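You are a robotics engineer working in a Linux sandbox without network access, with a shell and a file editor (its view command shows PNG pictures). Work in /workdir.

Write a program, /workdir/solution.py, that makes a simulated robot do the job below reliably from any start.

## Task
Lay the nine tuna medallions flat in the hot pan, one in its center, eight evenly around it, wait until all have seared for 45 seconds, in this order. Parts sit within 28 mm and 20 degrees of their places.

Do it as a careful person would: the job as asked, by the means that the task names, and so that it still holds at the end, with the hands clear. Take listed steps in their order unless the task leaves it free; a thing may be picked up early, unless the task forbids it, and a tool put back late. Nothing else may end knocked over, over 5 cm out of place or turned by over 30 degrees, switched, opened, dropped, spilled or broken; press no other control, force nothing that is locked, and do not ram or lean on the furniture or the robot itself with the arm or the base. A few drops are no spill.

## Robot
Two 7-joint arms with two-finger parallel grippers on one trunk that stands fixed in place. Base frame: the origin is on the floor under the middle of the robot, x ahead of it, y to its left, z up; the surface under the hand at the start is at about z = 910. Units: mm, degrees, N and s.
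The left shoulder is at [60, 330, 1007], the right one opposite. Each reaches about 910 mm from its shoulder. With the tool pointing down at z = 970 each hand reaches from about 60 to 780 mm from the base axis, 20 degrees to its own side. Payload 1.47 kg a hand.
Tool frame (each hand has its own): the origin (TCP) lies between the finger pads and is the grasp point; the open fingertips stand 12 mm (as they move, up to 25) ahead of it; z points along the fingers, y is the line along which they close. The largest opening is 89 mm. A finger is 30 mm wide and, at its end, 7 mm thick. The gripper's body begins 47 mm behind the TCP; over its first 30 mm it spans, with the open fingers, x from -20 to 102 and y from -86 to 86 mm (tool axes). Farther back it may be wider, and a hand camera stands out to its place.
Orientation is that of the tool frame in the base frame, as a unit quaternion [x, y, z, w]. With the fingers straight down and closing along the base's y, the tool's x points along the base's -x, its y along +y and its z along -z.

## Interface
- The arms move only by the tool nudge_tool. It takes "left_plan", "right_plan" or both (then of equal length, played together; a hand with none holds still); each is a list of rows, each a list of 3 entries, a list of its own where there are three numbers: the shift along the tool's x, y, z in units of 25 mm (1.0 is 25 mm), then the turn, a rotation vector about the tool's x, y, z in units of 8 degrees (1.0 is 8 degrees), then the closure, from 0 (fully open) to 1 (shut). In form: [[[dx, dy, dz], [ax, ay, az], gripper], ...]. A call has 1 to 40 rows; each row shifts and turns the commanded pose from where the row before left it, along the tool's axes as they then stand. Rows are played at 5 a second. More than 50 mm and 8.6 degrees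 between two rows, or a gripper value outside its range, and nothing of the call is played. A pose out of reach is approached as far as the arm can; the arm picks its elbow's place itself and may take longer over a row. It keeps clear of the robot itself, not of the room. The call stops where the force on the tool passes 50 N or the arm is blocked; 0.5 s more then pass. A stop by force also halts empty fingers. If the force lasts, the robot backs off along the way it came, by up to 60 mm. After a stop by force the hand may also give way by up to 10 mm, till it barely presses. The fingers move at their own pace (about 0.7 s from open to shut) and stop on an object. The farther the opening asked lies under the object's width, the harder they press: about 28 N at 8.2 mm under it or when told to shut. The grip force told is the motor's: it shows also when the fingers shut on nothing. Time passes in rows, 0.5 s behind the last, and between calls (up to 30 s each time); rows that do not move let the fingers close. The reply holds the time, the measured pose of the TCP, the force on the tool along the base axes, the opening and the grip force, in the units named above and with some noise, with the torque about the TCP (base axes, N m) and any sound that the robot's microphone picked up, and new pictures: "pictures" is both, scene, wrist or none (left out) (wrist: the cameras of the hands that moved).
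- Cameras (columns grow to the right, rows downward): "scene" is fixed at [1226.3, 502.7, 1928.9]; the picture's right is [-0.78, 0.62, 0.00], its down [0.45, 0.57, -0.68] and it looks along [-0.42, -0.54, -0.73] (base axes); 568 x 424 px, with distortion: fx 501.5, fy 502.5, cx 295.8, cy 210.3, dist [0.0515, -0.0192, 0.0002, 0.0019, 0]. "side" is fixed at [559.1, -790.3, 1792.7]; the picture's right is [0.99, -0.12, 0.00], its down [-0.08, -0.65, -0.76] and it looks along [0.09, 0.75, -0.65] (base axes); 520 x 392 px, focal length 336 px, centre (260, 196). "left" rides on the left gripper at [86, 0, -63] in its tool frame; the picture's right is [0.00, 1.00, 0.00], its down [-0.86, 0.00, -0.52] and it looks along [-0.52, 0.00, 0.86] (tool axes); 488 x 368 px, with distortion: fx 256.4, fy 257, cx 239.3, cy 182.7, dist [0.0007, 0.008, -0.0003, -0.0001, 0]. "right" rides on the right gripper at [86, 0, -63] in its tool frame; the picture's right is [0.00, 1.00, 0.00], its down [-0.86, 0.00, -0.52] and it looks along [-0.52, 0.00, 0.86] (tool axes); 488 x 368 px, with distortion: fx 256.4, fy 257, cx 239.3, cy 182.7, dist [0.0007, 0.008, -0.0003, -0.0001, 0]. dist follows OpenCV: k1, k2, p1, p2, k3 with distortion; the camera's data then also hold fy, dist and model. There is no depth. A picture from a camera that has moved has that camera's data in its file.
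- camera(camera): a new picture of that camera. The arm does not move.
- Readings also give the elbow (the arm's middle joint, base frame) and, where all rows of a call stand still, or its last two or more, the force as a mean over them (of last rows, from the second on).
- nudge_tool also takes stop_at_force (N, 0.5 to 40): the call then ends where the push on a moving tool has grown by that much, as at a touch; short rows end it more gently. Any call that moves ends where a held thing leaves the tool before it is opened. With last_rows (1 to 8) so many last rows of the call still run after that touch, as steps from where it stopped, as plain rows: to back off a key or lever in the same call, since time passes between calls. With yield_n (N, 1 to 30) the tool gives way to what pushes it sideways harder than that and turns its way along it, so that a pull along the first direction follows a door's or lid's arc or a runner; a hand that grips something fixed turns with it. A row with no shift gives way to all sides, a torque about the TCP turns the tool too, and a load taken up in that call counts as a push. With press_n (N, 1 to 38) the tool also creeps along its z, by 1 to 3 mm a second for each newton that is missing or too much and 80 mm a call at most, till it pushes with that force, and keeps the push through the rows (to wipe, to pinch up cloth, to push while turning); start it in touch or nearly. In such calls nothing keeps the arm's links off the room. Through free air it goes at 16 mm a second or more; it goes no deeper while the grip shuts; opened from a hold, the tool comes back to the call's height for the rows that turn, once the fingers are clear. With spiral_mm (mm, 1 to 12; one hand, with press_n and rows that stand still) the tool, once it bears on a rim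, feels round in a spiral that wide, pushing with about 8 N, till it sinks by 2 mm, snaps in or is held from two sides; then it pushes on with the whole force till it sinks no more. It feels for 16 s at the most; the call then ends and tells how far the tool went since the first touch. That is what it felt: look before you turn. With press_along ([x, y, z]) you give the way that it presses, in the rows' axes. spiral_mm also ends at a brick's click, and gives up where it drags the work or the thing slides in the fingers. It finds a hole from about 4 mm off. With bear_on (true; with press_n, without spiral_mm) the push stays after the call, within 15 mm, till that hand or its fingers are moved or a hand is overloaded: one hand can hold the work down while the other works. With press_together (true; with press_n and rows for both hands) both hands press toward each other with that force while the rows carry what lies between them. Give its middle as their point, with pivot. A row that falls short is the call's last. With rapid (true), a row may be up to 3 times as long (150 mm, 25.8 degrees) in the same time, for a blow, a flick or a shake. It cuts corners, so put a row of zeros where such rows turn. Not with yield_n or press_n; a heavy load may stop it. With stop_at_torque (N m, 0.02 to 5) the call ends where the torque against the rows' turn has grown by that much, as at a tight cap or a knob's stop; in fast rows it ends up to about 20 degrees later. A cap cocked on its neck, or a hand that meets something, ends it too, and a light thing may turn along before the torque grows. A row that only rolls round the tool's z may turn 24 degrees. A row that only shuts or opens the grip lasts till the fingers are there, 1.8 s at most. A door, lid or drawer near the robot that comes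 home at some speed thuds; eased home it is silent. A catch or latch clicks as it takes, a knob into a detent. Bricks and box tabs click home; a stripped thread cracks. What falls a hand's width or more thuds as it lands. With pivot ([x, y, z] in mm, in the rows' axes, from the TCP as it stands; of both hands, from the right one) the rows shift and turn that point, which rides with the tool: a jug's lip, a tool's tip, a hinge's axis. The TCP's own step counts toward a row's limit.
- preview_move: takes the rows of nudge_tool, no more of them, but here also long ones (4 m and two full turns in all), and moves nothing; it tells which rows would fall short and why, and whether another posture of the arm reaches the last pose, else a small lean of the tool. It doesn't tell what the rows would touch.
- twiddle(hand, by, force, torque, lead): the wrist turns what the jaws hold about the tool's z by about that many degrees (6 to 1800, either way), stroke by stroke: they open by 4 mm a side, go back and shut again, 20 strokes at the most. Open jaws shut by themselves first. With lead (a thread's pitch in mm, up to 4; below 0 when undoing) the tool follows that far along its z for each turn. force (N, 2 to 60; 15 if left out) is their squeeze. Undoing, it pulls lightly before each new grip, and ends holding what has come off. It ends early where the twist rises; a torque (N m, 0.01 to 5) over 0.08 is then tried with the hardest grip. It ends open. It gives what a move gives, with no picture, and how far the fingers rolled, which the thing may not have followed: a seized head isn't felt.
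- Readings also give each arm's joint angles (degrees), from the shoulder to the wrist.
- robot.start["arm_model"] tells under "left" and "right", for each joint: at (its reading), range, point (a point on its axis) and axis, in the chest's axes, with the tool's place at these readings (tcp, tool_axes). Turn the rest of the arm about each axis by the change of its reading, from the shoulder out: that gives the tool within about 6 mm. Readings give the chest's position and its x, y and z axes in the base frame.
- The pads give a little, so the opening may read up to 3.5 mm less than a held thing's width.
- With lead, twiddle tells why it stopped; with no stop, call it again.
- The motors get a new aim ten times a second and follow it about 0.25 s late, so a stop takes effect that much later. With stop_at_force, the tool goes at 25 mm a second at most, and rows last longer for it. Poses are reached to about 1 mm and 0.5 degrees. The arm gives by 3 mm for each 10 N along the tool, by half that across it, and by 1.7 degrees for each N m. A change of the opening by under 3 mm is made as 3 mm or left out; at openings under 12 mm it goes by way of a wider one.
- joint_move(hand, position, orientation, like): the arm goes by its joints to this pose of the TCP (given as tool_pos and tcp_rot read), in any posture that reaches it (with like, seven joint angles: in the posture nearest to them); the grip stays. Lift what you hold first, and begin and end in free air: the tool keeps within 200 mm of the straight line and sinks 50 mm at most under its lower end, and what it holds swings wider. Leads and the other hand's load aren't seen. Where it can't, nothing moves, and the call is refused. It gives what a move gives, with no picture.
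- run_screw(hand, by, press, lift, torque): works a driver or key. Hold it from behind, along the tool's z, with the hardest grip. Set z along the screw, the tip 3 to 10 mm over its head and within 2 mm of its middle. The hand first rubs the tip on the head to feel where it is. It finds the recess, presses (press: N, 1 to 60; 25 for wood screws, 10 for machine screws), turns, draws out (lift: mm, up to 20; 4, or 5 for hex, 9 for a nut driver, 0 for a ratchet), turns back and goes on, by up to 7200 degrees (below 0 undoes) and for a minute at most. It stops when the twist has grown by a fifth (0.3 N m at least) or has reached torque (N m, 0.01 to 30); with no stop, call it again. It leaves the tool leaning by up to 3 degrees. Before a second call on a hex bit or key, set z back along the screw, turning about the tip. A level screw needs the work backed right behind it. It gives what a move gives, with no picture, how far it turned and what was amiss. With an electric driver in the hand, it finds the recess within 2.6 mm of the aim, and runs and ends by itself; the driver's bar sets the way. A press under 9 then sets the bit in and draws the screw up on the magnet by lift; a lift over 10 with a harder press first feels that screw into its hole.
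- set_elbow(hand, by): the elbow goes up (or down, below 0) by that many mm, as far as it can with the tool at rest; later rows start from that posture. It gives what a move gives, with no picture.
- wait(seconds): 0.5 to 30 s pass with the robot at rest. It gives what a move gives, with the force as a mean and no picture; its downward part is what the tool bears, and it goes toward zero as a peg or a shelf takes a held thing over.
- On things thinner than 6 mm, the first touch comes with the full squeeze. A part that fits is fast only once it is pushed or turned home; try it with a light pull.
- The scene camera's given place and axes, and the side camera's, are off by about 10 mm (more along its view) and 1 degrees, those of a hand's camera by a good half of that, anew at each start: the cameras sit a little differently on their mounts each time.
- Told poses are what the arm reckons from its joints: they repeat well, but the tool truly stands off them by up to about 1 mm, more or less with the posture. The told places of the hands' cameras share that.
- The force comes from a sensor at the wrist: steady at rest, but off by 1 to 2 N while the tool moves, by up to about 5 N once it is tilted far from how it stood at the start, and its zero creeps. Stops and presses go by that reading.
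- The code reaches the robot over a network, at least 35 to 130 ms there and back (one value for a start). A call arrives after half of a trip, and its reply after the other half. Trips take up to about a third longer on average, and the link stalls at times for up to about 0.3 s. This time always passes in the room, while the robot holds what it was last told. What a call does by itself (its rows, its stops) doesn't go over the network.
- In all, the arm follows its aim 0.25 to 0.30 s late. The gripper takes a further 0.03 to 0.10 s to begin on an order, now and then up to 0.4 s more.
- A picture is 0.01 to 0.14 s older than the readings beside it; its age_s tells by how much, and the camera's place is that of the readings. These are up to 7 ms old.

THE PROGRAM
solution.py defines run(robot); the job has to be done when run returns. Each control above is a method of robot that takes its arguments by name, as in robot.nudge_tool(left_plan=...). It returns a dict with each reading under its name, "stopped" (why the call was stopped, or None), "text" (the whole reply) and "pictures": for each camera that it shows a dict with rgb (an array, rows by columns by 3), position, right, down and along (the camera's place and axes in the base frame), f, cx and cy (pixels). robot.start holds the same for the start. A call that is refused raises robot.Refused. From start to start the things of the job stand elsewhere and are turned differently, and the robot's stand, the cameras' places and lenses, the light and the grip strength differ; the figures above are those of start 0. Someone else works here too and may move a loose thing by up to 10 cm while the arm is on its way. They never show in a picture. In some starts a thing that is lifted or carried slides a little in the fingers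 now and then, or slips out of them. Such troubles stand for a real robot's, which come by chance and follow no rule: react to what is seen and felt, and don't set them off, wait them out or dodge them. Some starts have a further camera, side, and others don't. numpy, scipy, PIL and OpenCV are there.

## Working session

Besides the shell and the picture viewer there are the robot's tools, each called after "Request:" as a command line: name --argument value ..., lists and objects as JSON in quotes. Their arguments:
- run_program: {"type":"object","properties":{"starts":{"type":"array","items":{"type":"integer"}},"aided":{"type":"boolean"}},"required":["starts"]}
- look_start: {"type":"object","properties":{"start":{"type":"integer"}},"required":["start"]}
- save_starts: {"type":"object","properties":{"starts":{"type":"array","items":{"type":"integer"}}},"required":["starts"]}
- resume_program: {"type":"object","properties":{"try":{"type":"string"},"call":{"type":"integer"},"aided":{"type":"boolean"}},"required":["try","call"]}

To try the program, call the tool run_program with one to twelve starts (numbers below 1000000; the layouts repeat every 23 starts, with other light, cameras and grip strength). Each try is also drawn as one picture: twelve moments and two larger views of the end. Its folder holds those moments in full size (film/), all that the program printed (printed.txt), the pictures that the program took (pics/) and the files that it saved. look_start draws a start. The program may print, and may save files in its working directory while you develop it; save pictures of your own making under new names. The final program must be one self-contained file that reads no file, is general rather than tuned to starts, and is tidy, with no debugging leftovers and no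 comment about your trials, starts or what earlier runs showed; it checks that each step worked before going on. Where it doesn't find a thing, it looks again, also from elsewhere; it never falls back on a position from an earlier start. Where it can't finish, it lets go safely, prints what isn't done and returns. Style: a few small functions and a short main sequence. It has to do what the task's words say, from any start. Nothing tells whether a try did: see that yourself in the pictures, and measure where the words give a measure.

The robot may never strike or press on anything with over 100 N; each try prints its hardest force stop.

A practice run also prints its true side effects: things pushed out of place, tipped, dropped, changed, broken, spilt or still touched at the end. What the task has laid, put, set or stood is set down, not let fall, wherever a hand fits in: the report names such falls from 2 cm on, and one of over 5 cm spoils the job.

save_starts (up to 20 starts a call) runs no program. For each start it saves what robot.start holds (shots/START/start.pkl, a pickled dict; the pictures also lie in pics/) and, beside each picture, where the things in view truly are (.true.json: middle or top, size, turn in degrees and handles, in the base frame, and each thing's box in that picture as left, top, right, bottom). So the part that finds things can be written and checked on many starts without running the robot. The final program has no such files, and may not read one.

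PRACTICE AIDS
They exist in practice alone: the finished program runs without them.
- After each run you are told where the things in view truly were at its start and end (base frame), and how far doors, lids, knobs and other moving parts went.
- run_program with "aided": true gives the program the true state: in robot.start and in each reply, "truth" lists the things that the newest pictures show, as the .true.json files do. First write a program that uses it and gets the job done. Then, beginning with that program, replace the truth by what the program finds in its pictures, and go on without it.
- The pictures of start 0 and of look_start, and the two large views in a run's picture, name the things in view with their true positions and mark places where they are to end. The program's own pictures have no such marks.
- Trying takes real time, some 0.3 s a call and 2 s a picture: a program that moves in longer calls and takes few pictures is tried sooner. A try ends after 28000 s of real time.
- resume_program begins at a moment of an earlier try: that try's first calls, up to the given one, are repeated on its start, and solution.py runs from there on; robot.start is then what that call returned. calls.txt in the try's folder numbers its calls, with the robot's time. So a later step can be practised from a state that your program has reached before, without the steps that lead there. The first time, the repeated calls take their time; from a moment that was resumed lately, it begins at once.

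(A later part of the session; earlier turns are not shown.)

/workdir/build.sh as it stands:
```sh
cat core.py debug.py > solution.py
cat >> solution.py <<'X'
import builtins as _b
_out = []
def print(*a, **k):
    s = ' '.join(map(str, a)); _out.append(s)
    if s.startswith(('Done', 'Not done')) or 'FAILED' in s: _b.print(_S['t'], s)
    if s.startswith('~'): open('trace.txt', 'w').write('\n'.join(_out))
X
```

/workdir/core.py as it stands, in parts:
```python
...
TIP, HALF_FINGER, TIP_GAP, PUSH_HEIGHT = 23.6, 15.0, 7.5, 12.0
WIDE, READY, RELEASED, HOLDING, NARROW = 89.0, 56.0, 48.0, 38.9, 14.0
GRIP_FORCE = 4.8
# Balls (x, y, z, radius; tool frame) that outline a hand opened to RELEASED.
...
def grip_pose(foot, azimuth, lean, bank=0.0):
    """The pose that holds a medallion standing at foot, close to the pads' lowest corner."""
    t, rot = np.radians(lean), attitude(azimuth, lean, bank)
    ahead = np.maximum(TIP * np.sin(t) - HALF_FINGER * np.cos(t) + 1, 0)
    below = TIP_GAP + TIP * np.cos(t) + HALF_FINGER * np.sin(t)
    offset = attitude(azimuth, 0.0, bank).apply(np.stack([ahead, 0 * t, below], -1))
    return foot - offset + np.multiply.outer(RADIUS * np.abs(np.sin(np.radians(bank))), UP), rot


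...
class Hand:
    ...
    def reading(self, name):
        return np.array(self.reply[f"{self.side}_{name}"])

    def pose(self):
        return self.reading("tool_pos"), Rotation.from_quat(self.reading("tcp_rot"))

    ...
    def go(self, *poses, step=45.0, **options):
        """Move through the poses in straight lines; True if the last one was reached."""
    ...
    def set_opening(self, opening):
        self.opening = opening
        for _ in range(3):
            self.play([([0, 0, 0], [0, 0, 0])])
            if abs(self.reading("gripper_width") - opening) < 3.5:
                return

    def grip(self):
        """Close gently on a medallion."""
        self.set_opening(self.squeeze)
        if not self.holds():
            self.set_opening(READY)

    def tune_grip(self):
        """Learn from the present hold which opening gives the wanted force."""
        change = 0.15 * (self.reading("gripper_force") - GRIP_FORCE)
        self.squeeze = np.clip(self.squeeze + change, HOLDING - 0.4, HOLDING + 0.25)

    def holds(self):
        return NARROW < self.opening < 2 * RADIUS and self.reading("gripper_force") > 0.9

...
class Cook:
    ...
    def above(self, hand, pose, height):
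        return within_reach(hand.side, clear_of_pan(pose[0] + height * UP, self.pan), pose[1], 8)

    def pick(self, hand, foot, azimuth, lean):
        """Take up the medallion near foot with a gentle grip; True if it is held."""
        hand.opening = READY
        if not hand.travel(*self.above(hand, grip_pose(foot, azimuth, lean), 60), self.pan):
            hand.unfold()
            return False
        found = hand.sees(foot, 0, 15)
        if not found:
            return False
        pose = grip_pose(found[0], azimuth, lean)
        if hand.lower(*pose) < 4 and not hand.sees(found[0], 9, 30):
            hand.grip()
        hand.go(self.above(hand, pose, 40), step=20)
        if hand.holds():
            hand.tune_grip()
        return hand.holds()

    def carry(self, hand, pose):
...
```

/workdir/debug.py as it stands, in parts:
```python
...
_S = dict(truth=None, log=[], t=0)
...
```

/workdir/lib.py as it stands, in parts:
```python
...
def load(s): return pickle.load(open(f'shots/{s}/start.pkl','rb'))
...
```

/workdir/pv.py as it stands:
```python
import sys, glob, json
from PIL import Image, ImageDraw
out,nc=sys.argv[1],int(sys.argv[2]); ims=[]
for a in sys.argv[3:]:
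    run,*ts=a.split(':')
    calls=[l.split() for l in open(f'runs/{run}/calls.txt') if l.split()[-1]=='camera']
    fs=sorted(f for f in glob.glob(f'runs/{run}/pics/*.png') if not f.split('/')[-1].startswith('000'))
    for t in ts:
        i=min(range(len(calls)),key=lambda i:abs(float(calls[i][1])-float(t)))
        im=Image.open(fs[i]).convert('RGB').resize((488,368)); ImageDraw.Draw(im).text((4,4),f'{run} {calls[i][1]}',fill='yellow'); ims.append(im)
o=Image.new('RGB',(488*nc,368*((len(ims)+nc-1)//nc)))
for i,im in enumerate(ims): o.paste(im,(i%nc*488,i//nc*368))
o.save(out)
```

```bash
cd /workdir; python t6.py 2>&1 | tail -12 | cut -c1-200; python - <<'X'
s=open('core.py').read()
def rep(a,b):
    global s
    assert s.count(a)==1,(s.count(a),a)
    s=s.replace(a,b)
def between(a,b,new):
    global s
    i=s.index(a); j=s.index(b,i) if b else len(s)
    s=s[:i]+new+s[j:]
rep('48.0, 38.9, 14.0','48.0, 38.7, 14.0')
rep('GRIP_FORCE = 4.8','GRIP_FORCE = 5.0')
rep('HALF_FINGER * np.cos(t) + 1, 0)','HALF_FINGER * np.cos(t) - 1, 0)')
between('    def grip(self','    def holds(','''    def grip(self):
        """Close gently on a medallion, and anew where the hold is not steady."""
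        for _ in range(3):
            self.set_opening(self.squeeze)
            force = self.reading("gripper_force")
            change = 0.15 * np.clip(force - GRIP_FORCE, -1, 1)
            self.squeeze = np.clip(self.squeeze + change, HOLDING - 0.5, HOLDING + 0.3)
            if 0.3 < force / GRIP_FORCE < 2.4 and not self.reply["stopped"]:
                return
            self.set_opening(READY)

''')
rep('''        hand.go(self.above(hand, pose, 40), step=20)
        if hand.holds():
            hand.tune_grip()
        return hand.holds()
''','''        return any(hand.go(self.above(hand, pose, 40), step=20) for _ in range(3)) and hand.holds()
''')
open('core.py','w').write(s)
X
echo; python t6.py 2>&1 | tail -12 | cut -c1-200
```

```text
  0 r d836 cost 2.0 lean 40.0 sw 0 bank 0 short 0 spare 25.1 24.8 99 
  1 r d913 cost 19.6 lean 57.5 sw 20 bank 0 short 21 spare 5.3 -3.6 2.2 | push 6.4 lean 50.0 sp 7.4 6.2 3.3 | push 0.4 lean 60.0 sp 13.2 -10.5 7.2 
  2 r d900 cost 5.2 lean 54.0 sw 0 bank 0 short 0 spare 2.3 12.2 13.2 
  3 r d851 cost 4.8 lean 45.0 sw 10 bank 7 short 0 spare 19.4 8.4 13.9 
  4 r d792 cost 4.2 lean 25.0 sw -20 bank 7 short 0 spare 14.1 8.7 21.2 
  6 r d775 cost 3.5 lean 25.0 sw 0 bank -7 short 0 spare 26.4 8.5 20.6 
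  7 r d828 cost 5.8 lean 40.0 sw -20 bank -7 short 0 spare 13.3 7.7 16.4 
  8 r d885 cost 3.6 lean 54.0 sw -10 bank 0 short 0 spare 15.2 7.9 12.2 
[705.  265.3 935.5] {-22.5: 7, -18.75: 7, -15.0: 7, -11.25: 7, -7.5: 6, -3.75: 7, 0.0: 7, 3.75: 7, 7.5: 7, 11.25: 7, 15.0: 8, 18.75: 8}
 cpu 2.715117665000001 -7.0
  3 l d655 cost 1.8 lean 15.0 sw 35 bank 0 short 0 spare 87.9 10.2 26.4 
  7 l d651 cost 1.8 lean 15.0 sw -35 bank 0 short 0 spare 91.2 9.5 25.6 

  0 r d836 cost 2.0 lean 40.0 sw 0 bank 0 short 0 spare 23.1 26.4 99 
  1 r d913 cost 19.4 lean 57.5 sw 20 bank -7 short 16 spare 4.7 -1.8 3.4 | push 2.2 lean 52.5 sp 18.0 8.3 2.1 | push 0.4 lean 60.0 sp 13.2 -10.5 7.2 
  2 r d900 cost 6.8 lean 57.5 sw -10 bank 7 short 0 spare 7.6 -1.8 7.2 
  3 r d851 cost 4.8 lean 45.0 sw 10 bank 7 short 0 spare 17.5 8.4 14.4 
  4 r d792 cost 4.2 lean 25.0 sw -20 bank 7 short 0 spare 14.1 8.7 21.2 
  6 r d775 cost 3.5 lean 25.0 sw 0 bank -7 short 0 spare 26.4 8.5 20.6 
  7 r d828 cost 6.0 lean 40.0 sw -20 bank -7 short 0 spare 11.5 7.9 16.6 
  8 r d885 cost 4.3 lean 54.0 sw -10 bank 0 short 0 spare 13.3 7.6 13.1 
[705.  265.3 935.5] {-22.5: 7, -18.75: 7, -15.0: 7, -11.25: 7, -7.5: 6, -3.75: 7, 0.0: 7, 3.75: 7, 7.5: 7, 11.25: 7, 15.0: 8, 18.75: 8}
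 cpu 2.602619767 -7.0
  3 l d655 cost 1.8 lean 15.0 sw 35 bank 0 short 0 spare 87.9 10.2 26.4 
  7 l d651 cost 1.8 lean 15.0 sw -35 bank 0 short 0 spare 91.2 9.5 25.6 
```

```bash
cd /workdir; sed -i 's/HALF_FINGER \* np.cos(t) - 1, 0)/HALF_FINGER * np.cos(t), 0)/' core.py; cp core.py core_v3.py; cat > drop.py <<'X'

# ======== practice-only: opens the fingers on the way, to rehearse the recovery
_lay, _play = Cook.lay, Hand.play
def _lay2(s, hand, pose):
    rng = _S.setdefault('rng', np.random.default_rng(int(abs(s.robot.start['left_tool_pos'][0]) * 10)))
    _S['n'] = _S.get('n', 0) + 1
    if _S['n'] in _S.setdefault('when', list(rng.choice(np.arange(1, 10), 3, replace=False))): _S['drop'] = rng.uniform(0, 1)
    return _lay(s, hand, pose)
def _play2(s, rows, **o):
    if 'drop' not in _S or not s.holds(): return _play(s, rows, **o)
    k = int(_S.pop('drop') * len(rows)); z = ([0, 0, 0], [0, 0, 0])
    rows = (list(rows) + [z] * 3)[:k + 2]
    plan = [[list(a), list(b), 1 - (s.opening if i < k else 45) / WIDE] for i, (a, b) in enumerate(rows)] + [[*z, 1 - 45 / WIDE]] + [[*z, 1 - s.opening / WIDE]] * 2
    s.reply = s.robot.nudge_tool(**{s.side + '_plan': plan})
    print('INJECTED DROP FAILED', s.pose()[0])
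    return False
Cook.lay, Hand.play = _lay2, _play2
X
sh build.sh; cat drop.py >> solution.py
```

```text
(no output)
```

Request:
run_program --starts '[21,24,31,36,39,42]' --aided true

```text
start 21: the program ran to its end; ended at 390 s after 205 calls; force stops 0; side effects: none; picture: runs/020_start21/film.png
truly, at the start (base frame, mm): tuna medallion middle [435.0, -78.0, 925.0], turned 89.0 degrees; tuna medallion middle [436.0, -2.0, 925.0], turned 129.0 degrees; tuna medallion middle [437.0, 74.0, 925.0], turned 169.0 degrees; tuna medallion middle [363.0, -77.0, 925.0], turned -151.0 degrees; tuna medallion middle [364.0, -1.0, 925.0], turned -111.0 degrees; tuna medallion middle [365.0, 75.0, 925.0], turned -71.0 degrees; tuna medallion middle [291.0, -76.0, 925.0], turned -31.0 degrees; tuna medallion middle [292.0, 0.0, 925.0], turned 9.0 degrees; tuna medallion middle [293.0, 76.0, 925.0], turned 49.0 degrees; saute pan middle [942.0, 56.0, 993.0], turned 38.0 degrees; medallion tray middle [364.0, -1.0, 915.0], turned 89.0 degrees; turner middle [570.0, 0.0, 920.0], turned -84.0 degrees; tongs middle [610.0, -315.0, 925.0], turned 94.0 degrees
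truly, at the end (base frame, mm): tuna medallion middle [790.0, 39.0, 947.0], turned -171.0 degrees; tuna medallion middle [881.0, -79.0, 947.0], turned 45.0 degrees; tuna medallion middle [930.0, -48.0, 947.0], turned 57.0 degrees; tuna medallion middle [890.0, 72.0, 947.0], turned -37.0 degrees; tuna medallion middle [823.0, -74.0, 947.0], turned 167.0 degrees; tuna medallion middle [940.0, 11.0, 947.0], turned 78.0 degrees; tuna medallion middle [789.0, -26.0, 947.0], turned -131.0 degrees; tuna medallion middle [865.0, -7.0, 947.0], turned -98.0 degrees; tuna medallion middle [835.0, 65.0, 947.0], turned 141.0 degrees; saute pan middle [942.0, 56.0, 993.0], turned 38.0 degrees; timer dial middle [580.0, -574.0, 941.0], turned to 0.0 degrees (shut 0.0, open 240.0); kitchen timer middle [580.0, -600.0, 921.0], turned 90.0 degrees; timer start button middle [596.0, -629.0, 934.0], slid to -0.0 (shut 0.0, open 2.0); tongs middle [610.0, -315.0, 925.0], turned 94.0 degrees; pilot igniter button middle [708.0, -475.0, 923.0], slid to -0.0 (shut 0.0, open 5.0)
truly, parts that move: timer dial turns from 0 (shut) to 240 (open) degrees: 0 at the start, 0 to 0 on the way, 0 at the end; timer start button slides from 0 (shut) to 2 (open) mm: -0 at the start, -0 to -0 on the way, -0 at the end; pilot igniter button slides from 0 (shut) to 5 (open) mm: -0 at the start, -0 to -0 on the way, -0 at the end; oven temperature dial turns from 0 (shut) to 260 (open) degrees: 0 at the start, 0 to 0 on the way, 0 at the end
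110.0 INJECTED DROP FAILED [ 605.9   57.  1015.8]
110.0 < carry FAILED
182.2 INJECTED DROP FAILED [ 872.3   59.6 1049.3]
182.2 < carry FAILED
211.5 INJECTED DROP FAILED [ 874.4   61.9 1050. ]
211.5 < carry FAILED
389.4 Done: all 9 medallions lie in their places and have seared for 45 s.
389.4 Done? worst 10.9 tilt 0

start 24: the program ran to its end; ended at 904 s after 614 calls; force stops 0; side effects: none; picture: runs/020_start24/film.png
truly, at the start (base frame, mm): tuna medallion middle [443.0, 11.0, 925.0], turned 84.0 degrees; tuna medallion middle [450.0, 87.0, 925.0], turned 124.0 degrees; tuna medallion middle [458.0, 162.0, 925.0], turned 164.0 degrees; tuna medallion middle [371.0, 19.0, 925.0], turned -156.0 degrees; tuna medallion middle [379.0, 94.0, 925.0], turned -116.0 degrees; tuna medallion middle [387.0, 170.0, 925.0], turned -76.0 degrees; tuna medallion middle [299.0, 26.0, 925.0], turned -36.0 degrees; tuna medallion middle [307.0, 102.0, 925.0], turned 4.0 degrees; tuna medallion middle [315.0, 177.0, 925.0], turned 44.0 degrees; saute pan middle [942.0, 156.0, 993.0], turned 38.0 degrees; medallion tray middle [379.0, 94.0, 915.0], turned 84.0 degrees; tongs middle [610.0, -215.0, 925.0], turned 94.0 degrees; turner middle [570.0, 100.0, 920.0], turned -84.0 degrees
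truly, at the end (base frame, mm): tuna medallion middle [858.0, 20.0, 947.0], turned 163.0 degrees; tuna medallion middle [805.0, 48.0, 947.0], turned -114.0 degrees; tuna medallion middle [943.0, 88.0, 947.0], turned -113.0 degrees; tuna medallion middle [869.0, 93.0, 947.0], turned -57.0 degrees; tuna medallion middle [817.0, 158.0, 947.0], turned 11.0 degrees; tuna medallion middle [915.0, 37.0, 947.0], turned 15.0 degrees; tuna medallion middle [702.0, 42.0, 921.0], turned -15.0 degrees; tuna medallion middle [929.0, 145.0, 947.0], turned 115.0 degrees; tuna medallion middle [876.0, 170.0, 947.0], turned 139.0 degrees; saute pan middle [942.0, 156.0, 993.0], turned 38.0 degrees; timer dial middle [580.0, -474.0, 941.0], turned to 0.0 degrees (shut 0.0, open 240.0); timer start button middle [596.0, -529.0, 934.0], slid to -0.0 (shut 0.0, open 2.0); kitchen timer middle [580.0, -500.0, 921.0], turned 90.0 degrees; pilot igniter button middle [708.0, -375.0, 923.0], slid to -0.0 (shut 0.0, open 5.0); tongs middle [610.0, -215.0, 925.0], turned 94.0 degrees
truly, parts that move: timer dial turns from 0 (shut) to 240 (open) degrees: 0 at the start, 0 to 0 on the way, 0 at the end; timer start button slides from 0 (shut) to 2 (open) mm: -0 at the start, -0 to -0 on the way, -0 at the end; pilot igniter button slides from 0 (shut) to 5 (open) mm: -0 at the start, -0 to -0 on the way, -0 at the end; left burner knob turns from 0 (shut) to 180 (open) degrees: 0 at the start, 0 to 0 on the way, 0 at the end; oven temperature dial turns from 0 (shut) to 260 (open) degrees: 0 at the start, 0 to 0 on the way, 0 at the end
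48.0 INJECTED DROP FAILED [ 737.3  120.6 1051.4]
48.0 < carry FAILED
180.3 INJECTED DROP FAILED [ 753.1  116.4 1050.9]
180.3 < carry FAILED
337.9 INJECTED DROP FAILED [ 557.1  120.1 1013.8]
337.9 < carry FAILED
481.5 < pick FAILED
534.5 < pick FAILED
550.4 < pick FAILED
565.1 < pick FAILED
588.9 < pick FAILED
604.0 < pick FAILED
620.8 < pick FAILED
636.0 < pick FAILED
652.9 < pick FAILED
669.6 < pick FAILED
685.9 < pick FAILED
702.3 < pick FAILED
719.1 < pick FAILED
735.2 < pick FAILED
750.8 < pick FAILED
766.5 < pick FAILED
782.8 < pick FAILED
797.8 < pick FAILED
815.9 < pick FAILED
832.1 < pick FAILED
848.0 < pick FAILED
864.1 < pick FAILED
887.2 < pick FAILED
900.4 Not done: time guard
903.8 Not done: time guard
903.8 Done? worst 93.4 tilt 0

start 31: the program ran to its end; ended at 441 s after 227 calls; force stops 0; side effects: none; picture: runs/020_start31/film.png
truly, at the start (base frame, mm): tuna medallion middle [714.0, -147.0, 925.0], turned -175.0 degrees; tuna medallion middle [639.0, -153.0, 925.0], turned -135.0 degrees; tuna medallion middle [563.0, -159.0, 925.0], turned -95.0 degrees; tuna medallion middle [720.0, -219.0, 925.0], turned -55.0 degrees; tuna medallion middle [645.0, -225.0, 925.0], turned -15.0 degrees; tuna medallion middle [569.0, -231.0, 925.0], turned 25.0 degrees; tuna medallion middle [726.0, -290.0, 925.0], turned 65.0 degrees; tuna medallion middle [650.0, -297.0, 925.0], turned 105.0 degrees; tuna medallion middle [575.0, -303.0, 925.0], turned 145.0 degrees; saute pan middle [644.0, 342.0, 993.0], turned 128.0 degrees
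truly, at the end (base frame, mm): tuna medallion middle [764.0, 314.0, 947.0], turned -150.0 degrees; tuna medallion middle [658.0, 327.0, 947.0], turned -132.0 degrees; tuna medallion middle [626.0, 273.0, 947.0], turned -78.0 degrees; tuna medallion middle [780.0, 256.0, 947.0], turned -32.0 degrees; tuna medallion middle [684.0, 187.0, 947.0], turned 2.0 degrees; tuna medallion middle [715.0, 343.0, 947.0], turned 44.0 degrees; tuna medallion middle [640.0, 215.0, 947.0], turned 30.0 degrees; tuna medallion middle [704.0, 266.0, 947.0], turned 136.0 degrees; tuna medallion middle [752.0, 206.0, 947.0], turned 161.0 degrees; saute pan middle [644.0, 342.0, 993.0], turned 128.0 degrees
truly, parts that move: oven mode dial turns from 0 (shut) to 270 (open) degrees: 0 at the start, 0 to 0 on the way, 0 at the end
143.4 INJECTED DROP FAILED [ 658.6 -104.1 1002.6]
143.4 < carry FAILED
207.2 INJECTED DROP FAILED [ 696.   221.8 1050.8]
207.2 < carry FAILED
244.5 INJECTED DROP FAILED [ 688.6  193.8 1051.5]
244.5 < carry FAILED
315.1 < pick FAILED
441.3 Done: all 9 medallions lie in their places and have seared for 45 s.
441.3 Done? worst 6.9 tilt 0

start 36: the program ran to its end; ended at 411 s after 225 calls; force stops 0; side effects: none; picture: runs/020_start36/film.png
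truly, at the start (base frame, mm): tuna medallion middle [450.0, -127.0, 925.0], turned 95.0 degrees; tuna medallion middle [443.0, -51.0, 925.0], turned 135.0 degrees; tuna medallion middle [436.0, 24.0, 925.0], turned 175.0 degrees; tuna medallion middle [379.0, -134.0, 925.0], turned -145.0 degrees; tuna medallion middle [372.0, -58.0, 925.0], turned -105.0 degrees; tuna medallion middle [365.0, 18.0, 925.0], turned -65.0 degrees; tuna medallion middle [307.0, -140.0, 925.0], turned -25.0 degrees; tuna medallion middle [300.0, -65.0, 925.0], turned 15.0 degrees; tuna medallion middle [293.0, 11.0, 925.0], turned 55.0 degrees; saute pan middle [942.0, 6.0, 993.0], turned 38.0 degrees; medallion tray middle [372.0, -58.0, 915.0], turned 95.0 degrees; turner middle [570.0, -50.0, 920.0], turned -84.0 degrees
truly, at the end (base frame, mm): tuna medallion middle [789.0, -50.0, 947.0], turned 112.0 degrees; tuna medallion middle [879.0, 23.0, 947.0], turned 72.0 degrees; tuna medallion middle [806.0, -107.0, 947.0], turned 78.0 degrees; tuna medallion middle [945.0, -66.0, 947.0], turned 136.0 degrees; tuna medallion middle [860.0, -133.0, 947.0], turned 158.0 degrees; tuna medallion middle [821.0, 3.0, 947.0], turned -167.0 degrees; tuna medallion middle [870.0, -56.0, 947.0], turned -114.0 degrees; tuna medallion middle [929.0, -8.0, 947.0], turned -94.0 degrees; tuna medallion middle [919.0, -117.0, 947.0], turned -77.0 degrees; saute pan middle [942.0, 6.0, 993.0], turned 38.0 degrees; timer dial middle [580.0, -624.0, 941.0], turned to 0.0 degrees (shut 0.0, open 240.0); kitchen timer middle [580.0, -650.0, 921.0], turned 90.0 degrees; tongs middle [610.0, -365.0, 925.0], turned 94.0 degrees; timer start button middle [596.0, -679.0, 934.0], slid to -0.0 (shut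 0.0, open 2.0); pilot igniter button middle [708.0, -525.0, 923.0], slid to -0.0 (shut 0.0, open 5.0)
truly, parts that move: timer dial turns from 0 (shut) to 240 (open) degrees: 0 at the start, 0 to 0 on the way, 0 at the end; timer start button slides from 0 (shut) to 2 (open) mm: -0 at the start, -0 to -0 on the way, -0 at the end; pilot igniter button slides from 0 (shut) to 5 (open) mm: -0 at the start, -0 to -0 on the way, -0 at the end; oven temperature dial turns from 0 (shut) to 260 (open) degrees: 0 at the start, 0 to 0 on the way, 0 at the end; oven mode dial turns from 0 (shut) to 270 (open) degrees: 0 at the start, 0 to 0 on the way, 0 at the end
136.3 INJECTED DROP FAILED [ 823.5   -5.7 1052.1]
136.3 < carry FAILED
168.4 INJECTED DROP FAILED [ 798.   -57.  1050.5]
168.4 < carry FAILED
240.2 INJECTED DROP FAILED [ 684.7  -56.5 1049.9]
240.2 < carry FAILED
411.0 Done: all 9 medallions lie in their places and have seared for 45 s.
411.0 Done? worst 6.2 tilt 0

start 39: the program ran to its end; ended at 904 s after 581 calls; force stops 0; side effects: none; picture: runs/020_start39/film.png
truly, at the start (base frame, mm): tuna medallion middle [464.0, -128.0, 925.0], turned 91.0 degrees; tuna medallion middle [463.0, -52.0, 925.0], turned 131.0 degrees; tuna medallion middle [461.0, 24.0, 925.0], turned 171.0 degrees; tuna medallion middle [392.0, -130.0, 925.0], turned -149.0 degrees; tuna medallion middle [391.0, -54.0, 925.0], turned -109.0 degrees; tuna medallion middle [389.0, 22.0, 925.0], turned -69.0 degrees; tuna medallion middle [320.0, -131.0, 925.0], turned -29.0 degrees; tuna medallion middle [319.0, -55.0, 925.0], turned 11.0 degrees; tuna medallion middle [317.0, 21.0, 925.0], turned 51.0 degrees; saute pan middle [942.0, -44.0, 993.0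], turned 38.0 degrees; medallion tray middle [391.0, -54.0, 915.0], turned 91.0 degrees; turner middle [570.0, -100.0, 920.0], turned -84.0 degrees; tongs middle [610.0, -415.0, 925.0], turned 94.0 degrees
truly, at the end (base frame, mm): tuna medallion middle [927.0, -155.0, 947.0], turned -7.0 degrees; tuna medallion middle [786.0, -117.0, 947.0], turned 43.0 degrees; tuna medallion middle [856.0, -30.0, 947.0], turned 90.0 degrees; tuna medallion middle [804.0, -57.0, 947.0], turned -121.0 degrees; tuna medallion middle [732.0, -43.0, 921.0], turned -173.0 degrees; tuna medallion middle [923.0, -48.0, 947.0], turned -167.0 degrees; tuna medallion middle [864.0, -105.0, 947.0], turned -116.0 degrees; tuna medallion middle [815.0, -170.0, 947.0], turned -59.0 degrees; tuna medallion middle [938.0, -99.0, 947.0], turned -41.0 degrees; saute pan middle [942.0, -44.0, 993.0], turned 38.0 degrees; medallion tray middle [391.0, -54.0, 915.0], turned 91.0 degrees
truly, parts that move: timer dial turns from 0 (shut) to 240 (open) degrees: 0 at the start, 0 to 0 on the way, 0 at the end; timer start button slides from 0 (shut) to 2 (open) mm: -0 at the start, -0 to -0 on the way, -0 at the end; pilot igniter button slides from 0 (shut) to 5 (open) mm: -0 at the start, -0 to -0 on the way, -0 at the end; oven temperature dial turns from 0 (shut) to 260 (open) degrees: 0 at the start, 0 to 0 on the way, 0 at the end; oven mode dial turns from 0 (shut) to 270 (open) degrees: 0 at the start, 0 to 0 on the way, 0 at the end; left burner knob turns from 0 (shut) to 180 (open) degrees: 0 at the start, 0 to 0 on the way, 0 at the end
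44.6 INJECTED DROP FAILED [ 498.9  -11.  1003.2]
44.6 < carry FAILED
111.0 INJECTED DROP FAILED [ 511.7 -137.4 1001.3]
111.0 < carry FAILED
268.0 < pick FAILED
286.1 INJECTED DROP FAILED [ 806.2  -41.8 1049.6]
286.1 < carry FAILED
901.1 Not done: time guard
903.7 Not done: time guard
903.7 Done? worst 68.3 tilt 0

start 42: the program ran to its end; ended at 905 s after 563 calls; force stops 0; side effects: none; picture: runs/020_start42/film.png
truly, at the start (base frame, mm): tuna medallion middle [710.0, -144.0, 925.0], turned -178.0 degrees; tuna medallion middle [634.0, -147.0, 925.0], turned -138.0 degrees; tuna medallion middle [558.0, -151.0, 925.0], turned -98.0 degrees; tuna medallion middle [713.0, -216.0, 925.0], turned -58.0 degrees; tuna medallion middle [637.0, -219.0, 925.0], turned -18.0 degrees; tuna medallion middle [561.0, -223.0, 925.0], turned 22.0 degrees; tuna medallion middle [716.0, -288.0, 925.0], turned 62.0 degrees; tuna medallion middle [640.0, -291.0, 925.0], turned 102.0 degrees; tuna medallion middle [564.0, -295.0, 925.0], turned 142.0 degrees; saute pan middle [644.0, 342.0, 993.0], turned 128.0 degrees; turner middle [700.0, -30.0, 920.0], turned 6.0 degrees; burner grate middle [679.0, 257.0, 920.0], turned -180.0 degrees; drip bowl middle [679.0, 257.0, 893.0], turned 180.0 degrees
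truly, at the end (base frame, mm): tuna medallion middle [714.0, 343.0, 947.0], turned -151.0 degrees; tuna medallion middle [708.0, 95.0, 931.0], turned -141.0 degrees; tuna medallion middle [558.0, -151.0, 925.0], turned -98.0 degrees; tuna medallion middle [781.0, 256.0, 947.0], turned -43.0 degrees; tuna medallion middle [752.0, 204.0, 947.0], turned -5.0 degrees; tuna medallion middle [659.0, 93.0, 921.0], turned 13.0 degrees; tuna medallion middle [641.0, 219.0, 947.0], turned 27.0 degrees; tuna medallion middle [704.0, 268.0, 947.0], turned -140.0 degrees; tuna medallion middle [764.0, 314.0, 947.0], turned 173.0 degrees; saute pan middle [644.0, 343.0, 993.0], turned 128.0 degrees
truly, parts that move: right burner knob turns from 0 (shut) to 180 (open) degrees: 60 at the start, 60 to 60 on the way, 60 at the end; left burner knob turns from 0 (shut) to 180 (open) degrees: 0 at the start, 0 to 0 on the way, 0 at the end; pilot igniter button slides from 0 (shut) to 5 (open) mm: -0 at the start, -0 to -0 on the way, -0 at the end
53.0 INJECTED DROP FAILED [ 696.3  266.3 1052.8]
53.0 < carry FAILED
208.0 INJECTED DROP FAILED [ 679.3  151.9 1051. ]
208.0 < carry FAILED
519.6 INJECTED DROP FAILED [ 693.2  189.8 1049.9]
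519.6 < carry FAILED
901.3 Not done: time guard
904.5 Not done: time guard
904.5 Done? worst 392.3 tilt 90
```

```bash
cd /workdir; for r in 24:470 39:400 42:205; do s=${r%:*}; t=${r#*:}; echo == $s; awk -v t=$t '/^>/{if($2>=t)f=1} f{print; n++} n>25{exit}' runs/020_start$s/trace.txt | sed -E 's/ q\[.*\] / /' | cut -c1-170; done; python pv.py v/s2.png 3 020_start24:472:477:480 020_start39:420:440:450 020_start42:212:214:216
```

```text
== 24
> 470.6 check_pan left
    . 471.9 l 3 [ 755.5  127.2 1060.4] F[ 0.  -0.2  0.3] w88.7 0.1 
< check_pan pan [867.   96.  935.5] 9: (548,113 e2 T153)(702,42 e0 T180)(871,92 e2)(914,38 e1)(942,87 e1)(858,21 e1)(929,144 e1)(806,48 e1)(877,172 e2) 
> 471.9 slide left 3
> 471.9 transfer 1: (548,113 e2 T153) 4 left
> 471.9 pick left [548.  113.2 914. ] -94.0 25.0
    . 475.1 l 10 [ 547.9  112.9 1009.4] F[-0.3 -0.4 -0.5] w56.0 0.0 
   sees 0 [array([-2.,  2.])]
    . 478.9 l 14 [547.1 115.1 950.2] F[-0.2 -0.4 -0.2] w56.0 0.1 STOP in row 14 (left hand): the force on the tool changed by as muc
   sees 9 [array([-1.,  0.])]
    . 480.5 l 1 [546.9 115.  951.1] F[0.1 0.2 2.3] w41.2 7.2 
    . 481.5 l 2 [546.4 115.1 988.7] F[-0.1 -0.6 -0.2] w38.0 0.1 
< pick FAILED
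> 481.5 recount [546.4 115.1 914. ]
> 481.5 survey [546.4 115.1 914. ]
    . 483.7 l 4 [ 581.3  254.5 1062.8] F[ 0.1 -0.5 -0.1] w88.7 0.0 
    . 485.4 l 5 [ 521.4  202.7 1143.2] F[ 0.1  0.6 -0.5] w88.7 0.0 
    . 487.8 l 5 [ 538.6  124.  1074.6] F[-0.3 -0.2 -0.1] w88.7 0.1 
< survey pan [867.   96.  935.5] 9: (547,113 e1 T132)(700,42 e2 T180)(871,92 e2)(914,38 e1)(942,87 e1)(858,21 e1)(929,144 e1)(806,48 e1)(877,172 e2) 
> 487.8 transfer 1: (547,113 e1 T132) 4 left
> 487.8 pick left [547.4 113.1 914. ] -94.0 25.0
    . 490.6 l 7 [ 547.1  113.3 1008.6] F[-0.2 -0.1  0. ] w56.0 0.0 
   sees 0 [array([0., 3.])]
    . 493.8 l 13 [547.  115.8 949.5] F[ 0.  -0.6 -0.3] w56.0 0.0 
   sees 9 [array([0., 0.])]
    . 494.9 l 1 [547.  116.  949.2] F[-0.1 -0.1 -0.2] w40.5 3.0 
== 39
> 401.4 recount [726. -47. 914.]
> 401.4 survey [726. -47. 914.]
    . 405.0 r 15 [ 658.3 -174.2 1063.1] F[-0.3 -0.4 -0.3] w88.9 0.0 
    . 406.9 r 5 [ 649.1  -95.6 1143.1] F[-0.2 -0.6 -0.3] w88.9 0.0 
    . 408.6 r 4 [ 688.2  -52.5 1069.3] F[-0.2 -0.5 -0.2] w88.9 0.0 
< survey pan [ 864.  -107.   935.5] 5: (726,-48 ODD(90, 20, 0) e8)(920,-48 e3)(934,-100 e4)(925,-155 e2)(863,-106 e1) 
> 408.6 survey [393.1 -52.6 914. ]
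    . 412.8 r 15 [ 464.9 -178.8 1063.5] F[-0.2  0.4 -0.2] w88.9 0.0 
    . 414.5 r 5 [ 392.5 -142.5 1143.1] F[ 0.  -0.4 -0.1] w88.9 0.0 
    . 416.5 r 5 [ 388.1  -62.7 1073.3] F[-0.1 -0.4 -0.3] w88.9 0.1 
< survey pan [ 864.  -107.   935.5] 9: (462,-53 e1)(316,-56 e3)(362,-131 e2 T180)(461,24 e1)(726,-48 ODD(90, 20, 0) e8)(920,-48 e3)(934,-100 e4)(925,-155 e2)(863,-106 e1)
> 416.5 transfer 1: (461,24 e1) 3 right
> 416.5 pick right [461.1  24.4 914. ] 111.5 45.0
    . 420.4 r 8 [ 463.5   18.4 1008.9] F[-0.1 -0.1 -0.2] w56.0 0.0 
   sees 0 [array([ 1., -2.])]
    . 423.9 r 14 [463.7  16.5 949.2] F[-0.1 -0.4 -0.2] w56.0 0.0 
   sees 9 [array([0., 0.])]
    . 425.0 r 1 [463.7  16.4 949.6] F[-0.3 -0.4  0.7] w40.2 5.7 
    . 426.1 r 2 [464.5  16.6 988.2] F[-0.6 -0.2 -0.3] w40.2 5.4 
> 426.1 carry right 
    . 429.3 r 11 [ 847.9  -38.9 1050.7] F[-0.5 -0.8 -0.6] w40.2 4.9 
> 429.3 pan_in_place right
> 429.3 carry right 
> 429.3 set_down right [851.4 -36.3 972.6] 
    . 433.7 r 17 [851.  -37.1 974. ] F[ 0.  -0.6  0.4] w40.2 5.4 STOP in row 17 (right hand): the force on the tool changed by as mu
    . 434.7 r 1 [851.  -37.2 973.9] F[ 0.  -0.7 -0.4] w47.9 0.1 
== 42
> 208.0 recount [679.3 151.9 914. ]
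> 208.0 survey [679.3 151.9 914. ]
    . 210.6 l 6 [ 639.4  394.6 1085. ] F[-1.5  0.1 -0.4] w88.4 0.0 
    . 213.1 l 5 [ 628.2  319.3 1165.3] F[-0.2  1.   0.1] w88.4 0.1 
    . 214.9 l 5 [ 692.   268.7 1097.3] F[0.1 0.5 0.7] w88.4 0.0 
< survey pan [703.  267.  935.5] 5: (751,204 e1)(780,256 e1)(763,313 e1)(703,268 e1)(714,342 e0) 
> 214.9 survey [ 628.5 -230.9  914. ]
    . 219.6 l 10 [ 401.3  502.  1196.9] F[-0.1  0.7 -0.1] w88.4 0.0 
    . 223.5 r 12 [ 616.1 -376.7 1063.7] F[-0.3  0.   0.4] w88.8 0.1 
    . 225.6 r 5 [ 577.3 -304.9 1143.7] F[-0.2  0.   0.4] w88.8 0.0 
    . 228.1 r 5 [ 620.2 -237.6 1073.9] F[-0.2 -0.1  0.1] w88.8 0.1 
< survey pan [703.  267.  935.5] 8: (559,-148 e3)(635,-145 e2)(718,-287 e2)(751,204 e1)(780,256 e1)(763,313 e1)(703,268 e1)(714,342 e0) 
> 228.1 survey [718. 183. 925.]
    . 232.2 r 9 [ 398.5 -500.6 1195.9] F[-0.4  0.   0.2] w88.8 0.1 
    . 235.7 l 10 [ 638.4  397.6 1085.4] F[-1.3  0.2 -0.5] w88.4 0.0 
    . 238.2 l 5 [ 628.9  317.3 1164.7] F[-0.2  1.1  0.1] w88.4 0.0 
    . 240.0 l 5 [ 692.7  268.9 1094.6] F[0.1 0.1 0.3] w88.4 0.0 
< survey pan [704.  268.  935.5] 8: (751,205 e1)(780,256 e1)(763,314 e1)(703,268 e1)(714,343 e1)(559,-148 e3)(635,-145 e2)(718,-287 e2) 
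> 240.0 survey [898.  42. 925.]
    . 244.4 l 8 [ 801.5  151.  1075.3] F[-1.3  0.9 -0.1] w88.4 0.1 
    . 246.9 l 5 [ 780.6   82.5 1144.8] F[-0.2  1.5  0.3] w88.4 0.0 
    . 249.3 l 4 [ 799.2   31.7 1049.5] F[-0.3  2.   0.5] w88.4 0.1 
< survey pan [704.  268.  935.5] 8: (751,205 e1)(780,256 e1)(763,314 e1)(703,268 e1)(714,343 e1)(559,-148 e3)(635,-145 e2)(718,-287 e2) 
> 249.3 survey [901. -21. 925.]
    . 252.4 l 8 [ 812.    91.6 1074.8] F[-1.1  0.5 -0.2] w88.4 0.0 
    . 254.0 l 4 [ 783.7   30.8 1134.2] F[0.3 2.  0.1] w88.4 0.0 
```

View /workdir/v/s2.png

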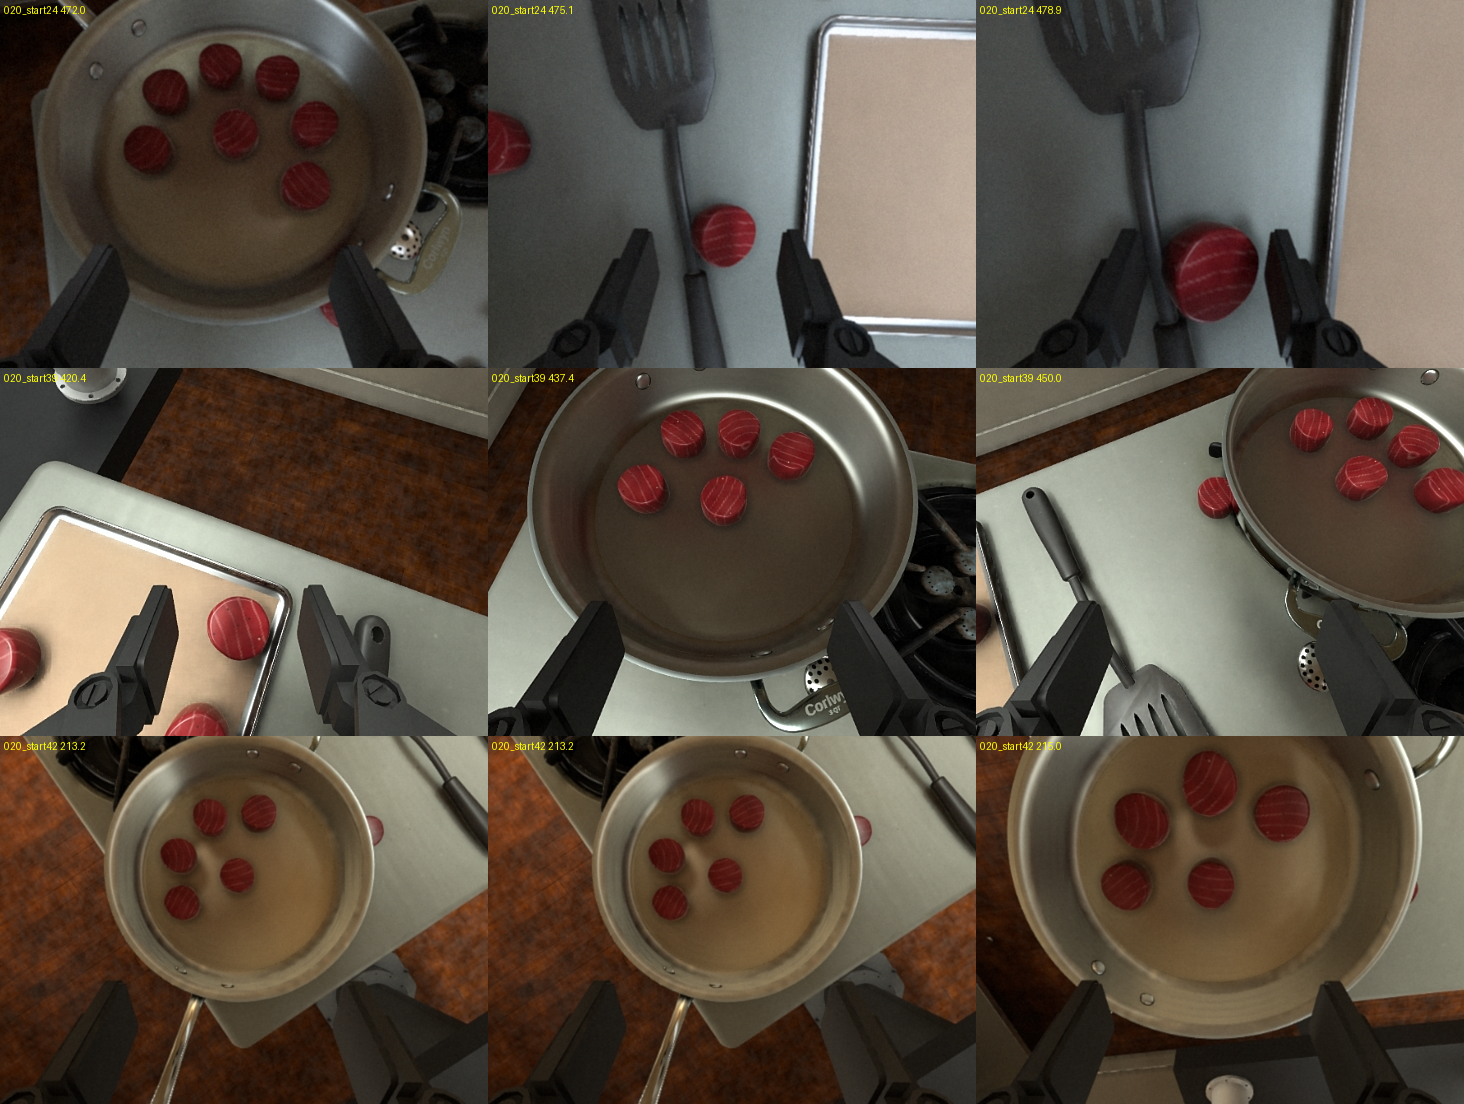

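```bash
cd /workdir; grep -H 'left the tool' runs/01[2-7]*/trace.txt runs/020*/trace.txt | sed -E 's/ q\[.*\] / /; s/runs.//; s/.trace.txt//' | cut -c1-130; echo; awk -v t=520 '/^>/{if($2>=t)f=1} f{print; n++} n>22{exit}' runs/020_start24/trace.txt | sed -E 's/ q\[.*\] / /' | cut -c1-170; echo; grep -E '^> .*(topple|transfer|recount)|^< survey' runs/020_start42/trace.txt | cut -c1-90 | sed -n 8,60p; python - <<'X'
import json,glob
seen={}
for f in glob.glob('/workdir/shots/*/pics/*.true.json'):
    if int(f.split('/')[3])%23 not in (0,2,4,5): continue
    t=json.load(open(f)); t=t if isinstance(t,list) else t['things']
    for x in t: seen.setdefault((x['name'],tuple(round(c/30) for c in x.get('centre',[0])) if 'tuna m' not in x['name'] and 'tray' not in x['name'] else 0),{k:v for k,v in x.items() if k in('centre','size','yaw')})
for k,v in seen.items(): print(k[0],v)
X
```

```text
014_start2:    . 286.2 r 2 [318.3 -48.2 989.4] F[-0.1 -0.2 -0.2] w40.0 0.1 STOP in row 2 (right hand): the held thing left the too
014_start2:    . 298.7 r 2 [316.  -47.7 980.8] F[-0.5 -0.1 -0.2] w40.0 0.1 STOP in row 2 (right hand): the held thing left the too
014_start2:    . 311.2 r 1 [313.2 -50.2 949.9] F[-0.2 -0.2  0.4] w40.8 1.3 STOP in row 1 (right hand): the held thing left the too
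014_start4:    . 68.9 l 3 [385.8 137.2 970.4] F[ 2.4 -1.2  0.2] w43.3 0.0 STOP in row 2 (left hand): the held thing left the tool;
017_start18:    . 100.3 l 1 [465.1 -35.1 946.3] F[0.4 0.  0.7] w40.4 2.6 STOP in row 1 (left hand): the held thing left the tool; 
017_start18:    . 101.5 l 3 [466.2 -34.4 988. ] F[0.5 0.6 0.4] w38.8 0.1 STOP in row 3 (left hand): the held thing left the tool; 
017_start18:    . 207.9 l 2 [410.3  77.2 974.8] F[0.3 0.4 0. ] w38.4 24.3 STOP in row 2 (left hand): the held thing left the tool;
017_start18:    . 208.7 l 15 [448.9  85.6 981.5] F[-0.1  0.3  0.9] w38.4 0.1 STOP in row 2 (left hand): the held thing left the to

> 525.4 check_pan left
    . 526.6 l 3 [ 755.9  128.2 1061.1] F[ 0.1 -0.3  0. ] w88.3 0.1 
< check_pan pan [867.   96.  935.5] 9: (700,42 e2 T180)(914,38 e1)(871,92 e2)(942,87 e1)(858,21 e1)(930,144 e1)(819,158 e2 T180)(806,48 e1)(877,170 e1) 
> 526.6 slide left 4
> 526.6 transfer 1: (700,42 e2 T180) 5 left
> 526.6 pick left [700.4  42.1 914. ] 25.8 20.0
    . 529.8 l 7 [ 699.9   41.5 1051.4] F[-0.1 -0.3 -0.3] w56.4 0.0 
   sees 0 [array([2., 1.])]
    . 532.4 l 22 [ 700.8   42.1 1015.8] F[-1.1  0.4  1.1] w56.0 0.1 STOP in row 10 (left hand): the force on the tool changed by as muc
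    . 533.5 l 15 [ 700.8   41.9 1015.7] F[-0.8  0.3  1.1] w56.0 0.1 STOP in row 3 (left hand): the force on the tool changed by as much
    . 534.5 l 2 [ 702.2   43.7 1049.9] F[-0.1  0.  -0.1] w56.4 0.0 
< pick FAILED
> 534.5 recount [702.2  43.7 914. ]
> 534.5 survey [702.2  43.7 914. ]
    . 538.7 l 13 [ 649.2  177.9 1062.3] F[-0.3 -0.5 -0.1] w88.7 0.0 
    . 540.3 l 5 [ 631.8  100.3 1143. ] F[0.  0.1 0. ] w88.7 0.0 
    . 542.6 l 4 [ 675.2   49.8 1073.3] F[-0.2 -0.2  0. ] w88.7 0.1 
< survey pan [867.   96.  935.5] 9: (701,43 e1 T180)(914,38 e1)(871,92 e2)(942,87 e1)(858,21 e1)(930,144 e1)(819,158 e2 T180)(806,48 e1)(877,170 e1) 
> 542.6 transfer 1: (701,43 e1 T180) 5 left
> 542.6 pick left [701.2  42.7 914. ] 25.9 20.0
    . 545.7 l 6 [ 701.9   42.7 1050.3] F[ 0.  -0.3  0.3] w56.0 0.1 
   sees 0 [array([1., 0.])]
    . 548.3 l 22 [ 701.5   43.1 1016. ] F[-1.   0.   0.7] w56.0 0.0 STOP in row 10 (left hand): the force on the tool changed by as muc

> 148.8 transfer 1: (638,-217 e2) 8 left
> 171.0 transfer 1: (712,-141 e3) 3 left
> 194.3 transfer 1: (561,-221 e2) 7 left
> 208.0 recount [679.3 151.9 914. ]
< survey pan [703.  267.  935.5] 5: (751,204 e1)(780,256 e1)(763,313 e1)(703,268 e1)(714,3
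< survey pan [703.  267.  935.5] 8: (559,-148 e3)(635,-145 e2)(718,-287 e2)(751,204 e1)(78
< survey pan [704.  268.  935.5] 8: (751,205 e1)(780,256 e1)(763,314 e1)(703,268 e1)(714,3
< survey pan [704.  268.  935.5] 8: (751,205 e1)(780,256 e1)(763,314 e1)(703,268 e1)(714,3
< survey pan [704.  268.  935.5] 8: (751,205 e1)(780,256 e1)(763,314 e1)(703,268 e1)(714,3
< survey pan [704.  268.  935.5] 8: (751,205 e1)(780,256 e1)(763,314 e1)(703,268 e1)(714,3
< survey pan [704.  268.  935.5] 8: (751,205 e1)(780,256 e1)(763,314 e1)(703,268 e1)(714,3
< survey pan [704.  268.  935.5] 9: (659,94 ODD(45, 270, 0) e1)(751,205 e1)(780,256 e1)(76
> 288.8 topple 1: (659,94 ODD(45, 270, 0) e1)
> 296.2 recount [659.  94. 914.]
< survey pan [704.  268.  935.5] 6: (659,94 ODD(45, 270, 0) e1)(751,205 e1)(780,256 e1)(76
< survey pan [704.  268.  935.5] 9: (558,-148 e3)(635,-145 e2)(718,-287 e2)(659,94 ODD(45,
> 314.3 topple 1: (659,94 ODD(45, 270, 0) e1)
> 326.6 recount [659.  94. 914.]
< survey pan [704.  268.  935.5] 6: (660,94 ODD(45, 300, 0) e1)(751,205 e1)(780,256 e1)(76
< survey pan [704.  268.  935.5] 9: (559,-149 e2)(635,-145 e2)(718,-287 e2)(660,94 ODD(45,
> 345.2 topple 1: (660,94 ODD(45, 300, 0) e1)
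> 357.5 recount [660.  94. 914.]
< survey pan [704.  268.  935.5] 6: (659,94 ODD(45, 270, 0) e1)(751,205 e1)(780,256 e1)(76
< survey pan [704.  268.  935.5] 9: (559,-148 e3)(635,-145 e2)(718,-287 e2)(659,94 ODD(45,
> 375.2 transfer 1: (718,-287 e2) 6 right
> 397.7 topple 1: (659,94 ODD(45, 270, 0) e1)
> 412.1 recount [659.  94. 914.]
< survey pan [703.  267.  935.5] 7: (659,94 ODD(45, 270, 0) e1)(782,258 e2)(715,345 e2)(76
< survey pan [703.  267.  935.5] 9: (558,-148 e3)(635,-145 e2)(659,94 ODD(45, 270, 0) e1)(
> 433.5 topple 1: (659,94 ODD(45, 270, 0) e1)
> 451.5 recount [659.  94. 914.]
< survey pan [703.  267.  935.5] 7: (659,94 ODD(45, 270, 0) e1)(782,258 e2)(715,345 e2)(76
< survey pan [703.  267.  935.5] 9: (559,-148 e3)(635,-145 e2)(659,94 ODD(45, 270, 0) e1)(
> 469.9 topple 1: (659,94 ODD(45, 270, 0) e1)
> 482.9 recount [659.  94. 914.]
< survey pan [703.  267.  935.5] 7: (660,94 ODD(45, 270, 0) e1)(782,258 e2)(715,345 e2)(76
< survey pan [703.  267.  935.5] 9: (558,-148 e3)(635,-145 e2)(660,94 ODD(45, 270, 0) e1)(
> 501.1 transfer 1: (635,-145 e2) 7 left
> 519.6 recount [693.2 189.8 914. ]
< survey pan [704.  268.  935.5] 6: (751,205 e1)(780,256 e1)(763,314 e1)(640,220 e1)(703,2
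< survey pan [704.  268.  935.5] 7: (559,-148 e3)(751,205 e1)(780,256 e1)(763,314 e1)(640,
< survey pan [704.  268.  935.5] 7: (751,205 e1)(780,257 e1)(640,220 e1)(763,314 e1)(704,2
< survey pan [704.  268.  935.5] 7: (752,205 e1)(780,257 e1)(641,220 e1)(764,314 e0)(704,2
< survey pan [704.  268.  935.5] 9: (658,93 e1)(707,94 ODD(90, 120, 0) e1 T90)(752,205 e1)
> 564.6 topple 1: (707,94 ODD(90, 120, 0) e1 T90)
> 573.3 recount [707.  94. 914.]
< survey pan [704.  268.  935.5] 7: (660,94 ODD(45, 240, 0) e1)(752,205 e1)(780,257 e1)(64
< survey pan [704.  268.  935.5] 8: (559,-148 e3)(660,94 ODD(45, 240, 0) e1)(752,205 e1)(7
< survey pan [704.  268.  935.5] 8: (751,205 e1)(780,257 e1)(763,314 e1)(640,220 e1)(703,2
< survey pan [704.  268.  935.5] 8: (751,205 e1)(780,257 e1)(641,220 e1)(764,314 e0)(704,2
< survey pan [704.  268.  935.5] 8: (751,205 e1)(780,257 e1)(641,220 e1)(764,314 e0)(704,2
< survey pan [704.  268.  935.5] 8: (751,205 e1)(780,257 e1)(641,220 e1)(764,314 e0)(704,2
< survey pan [704.  268.  935.5] 8: (751,205 e1)(780,257 e1)(641,220 e1)(764,314 e0)(704,2
tuna medallion {'centre': [463.0, -35.0, 925.0], 'size': [42.0, 41.0, 22.0], 'yaw': 91.0}
saute pan {'centre': [942.0, 56.0, 993.0], 'size': [550.0, 280.0, 123.0], 'yaw': 38.0}
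medallion tray {'centre': [390.0, 40.0, 915.0], 'size': [230.0, 210.0, 11.0], 'yaw': 91.0}
turner {'centre': [570.0, 0.0, 920.0], 'size': [327.0, 77.0, 19.0], 'yaw': -84.0}
tongs {'centre': [610.0, -315.0, 925.0], 'size': [269.0, 45.0, 30.0], 'yaw': 94.0}
```

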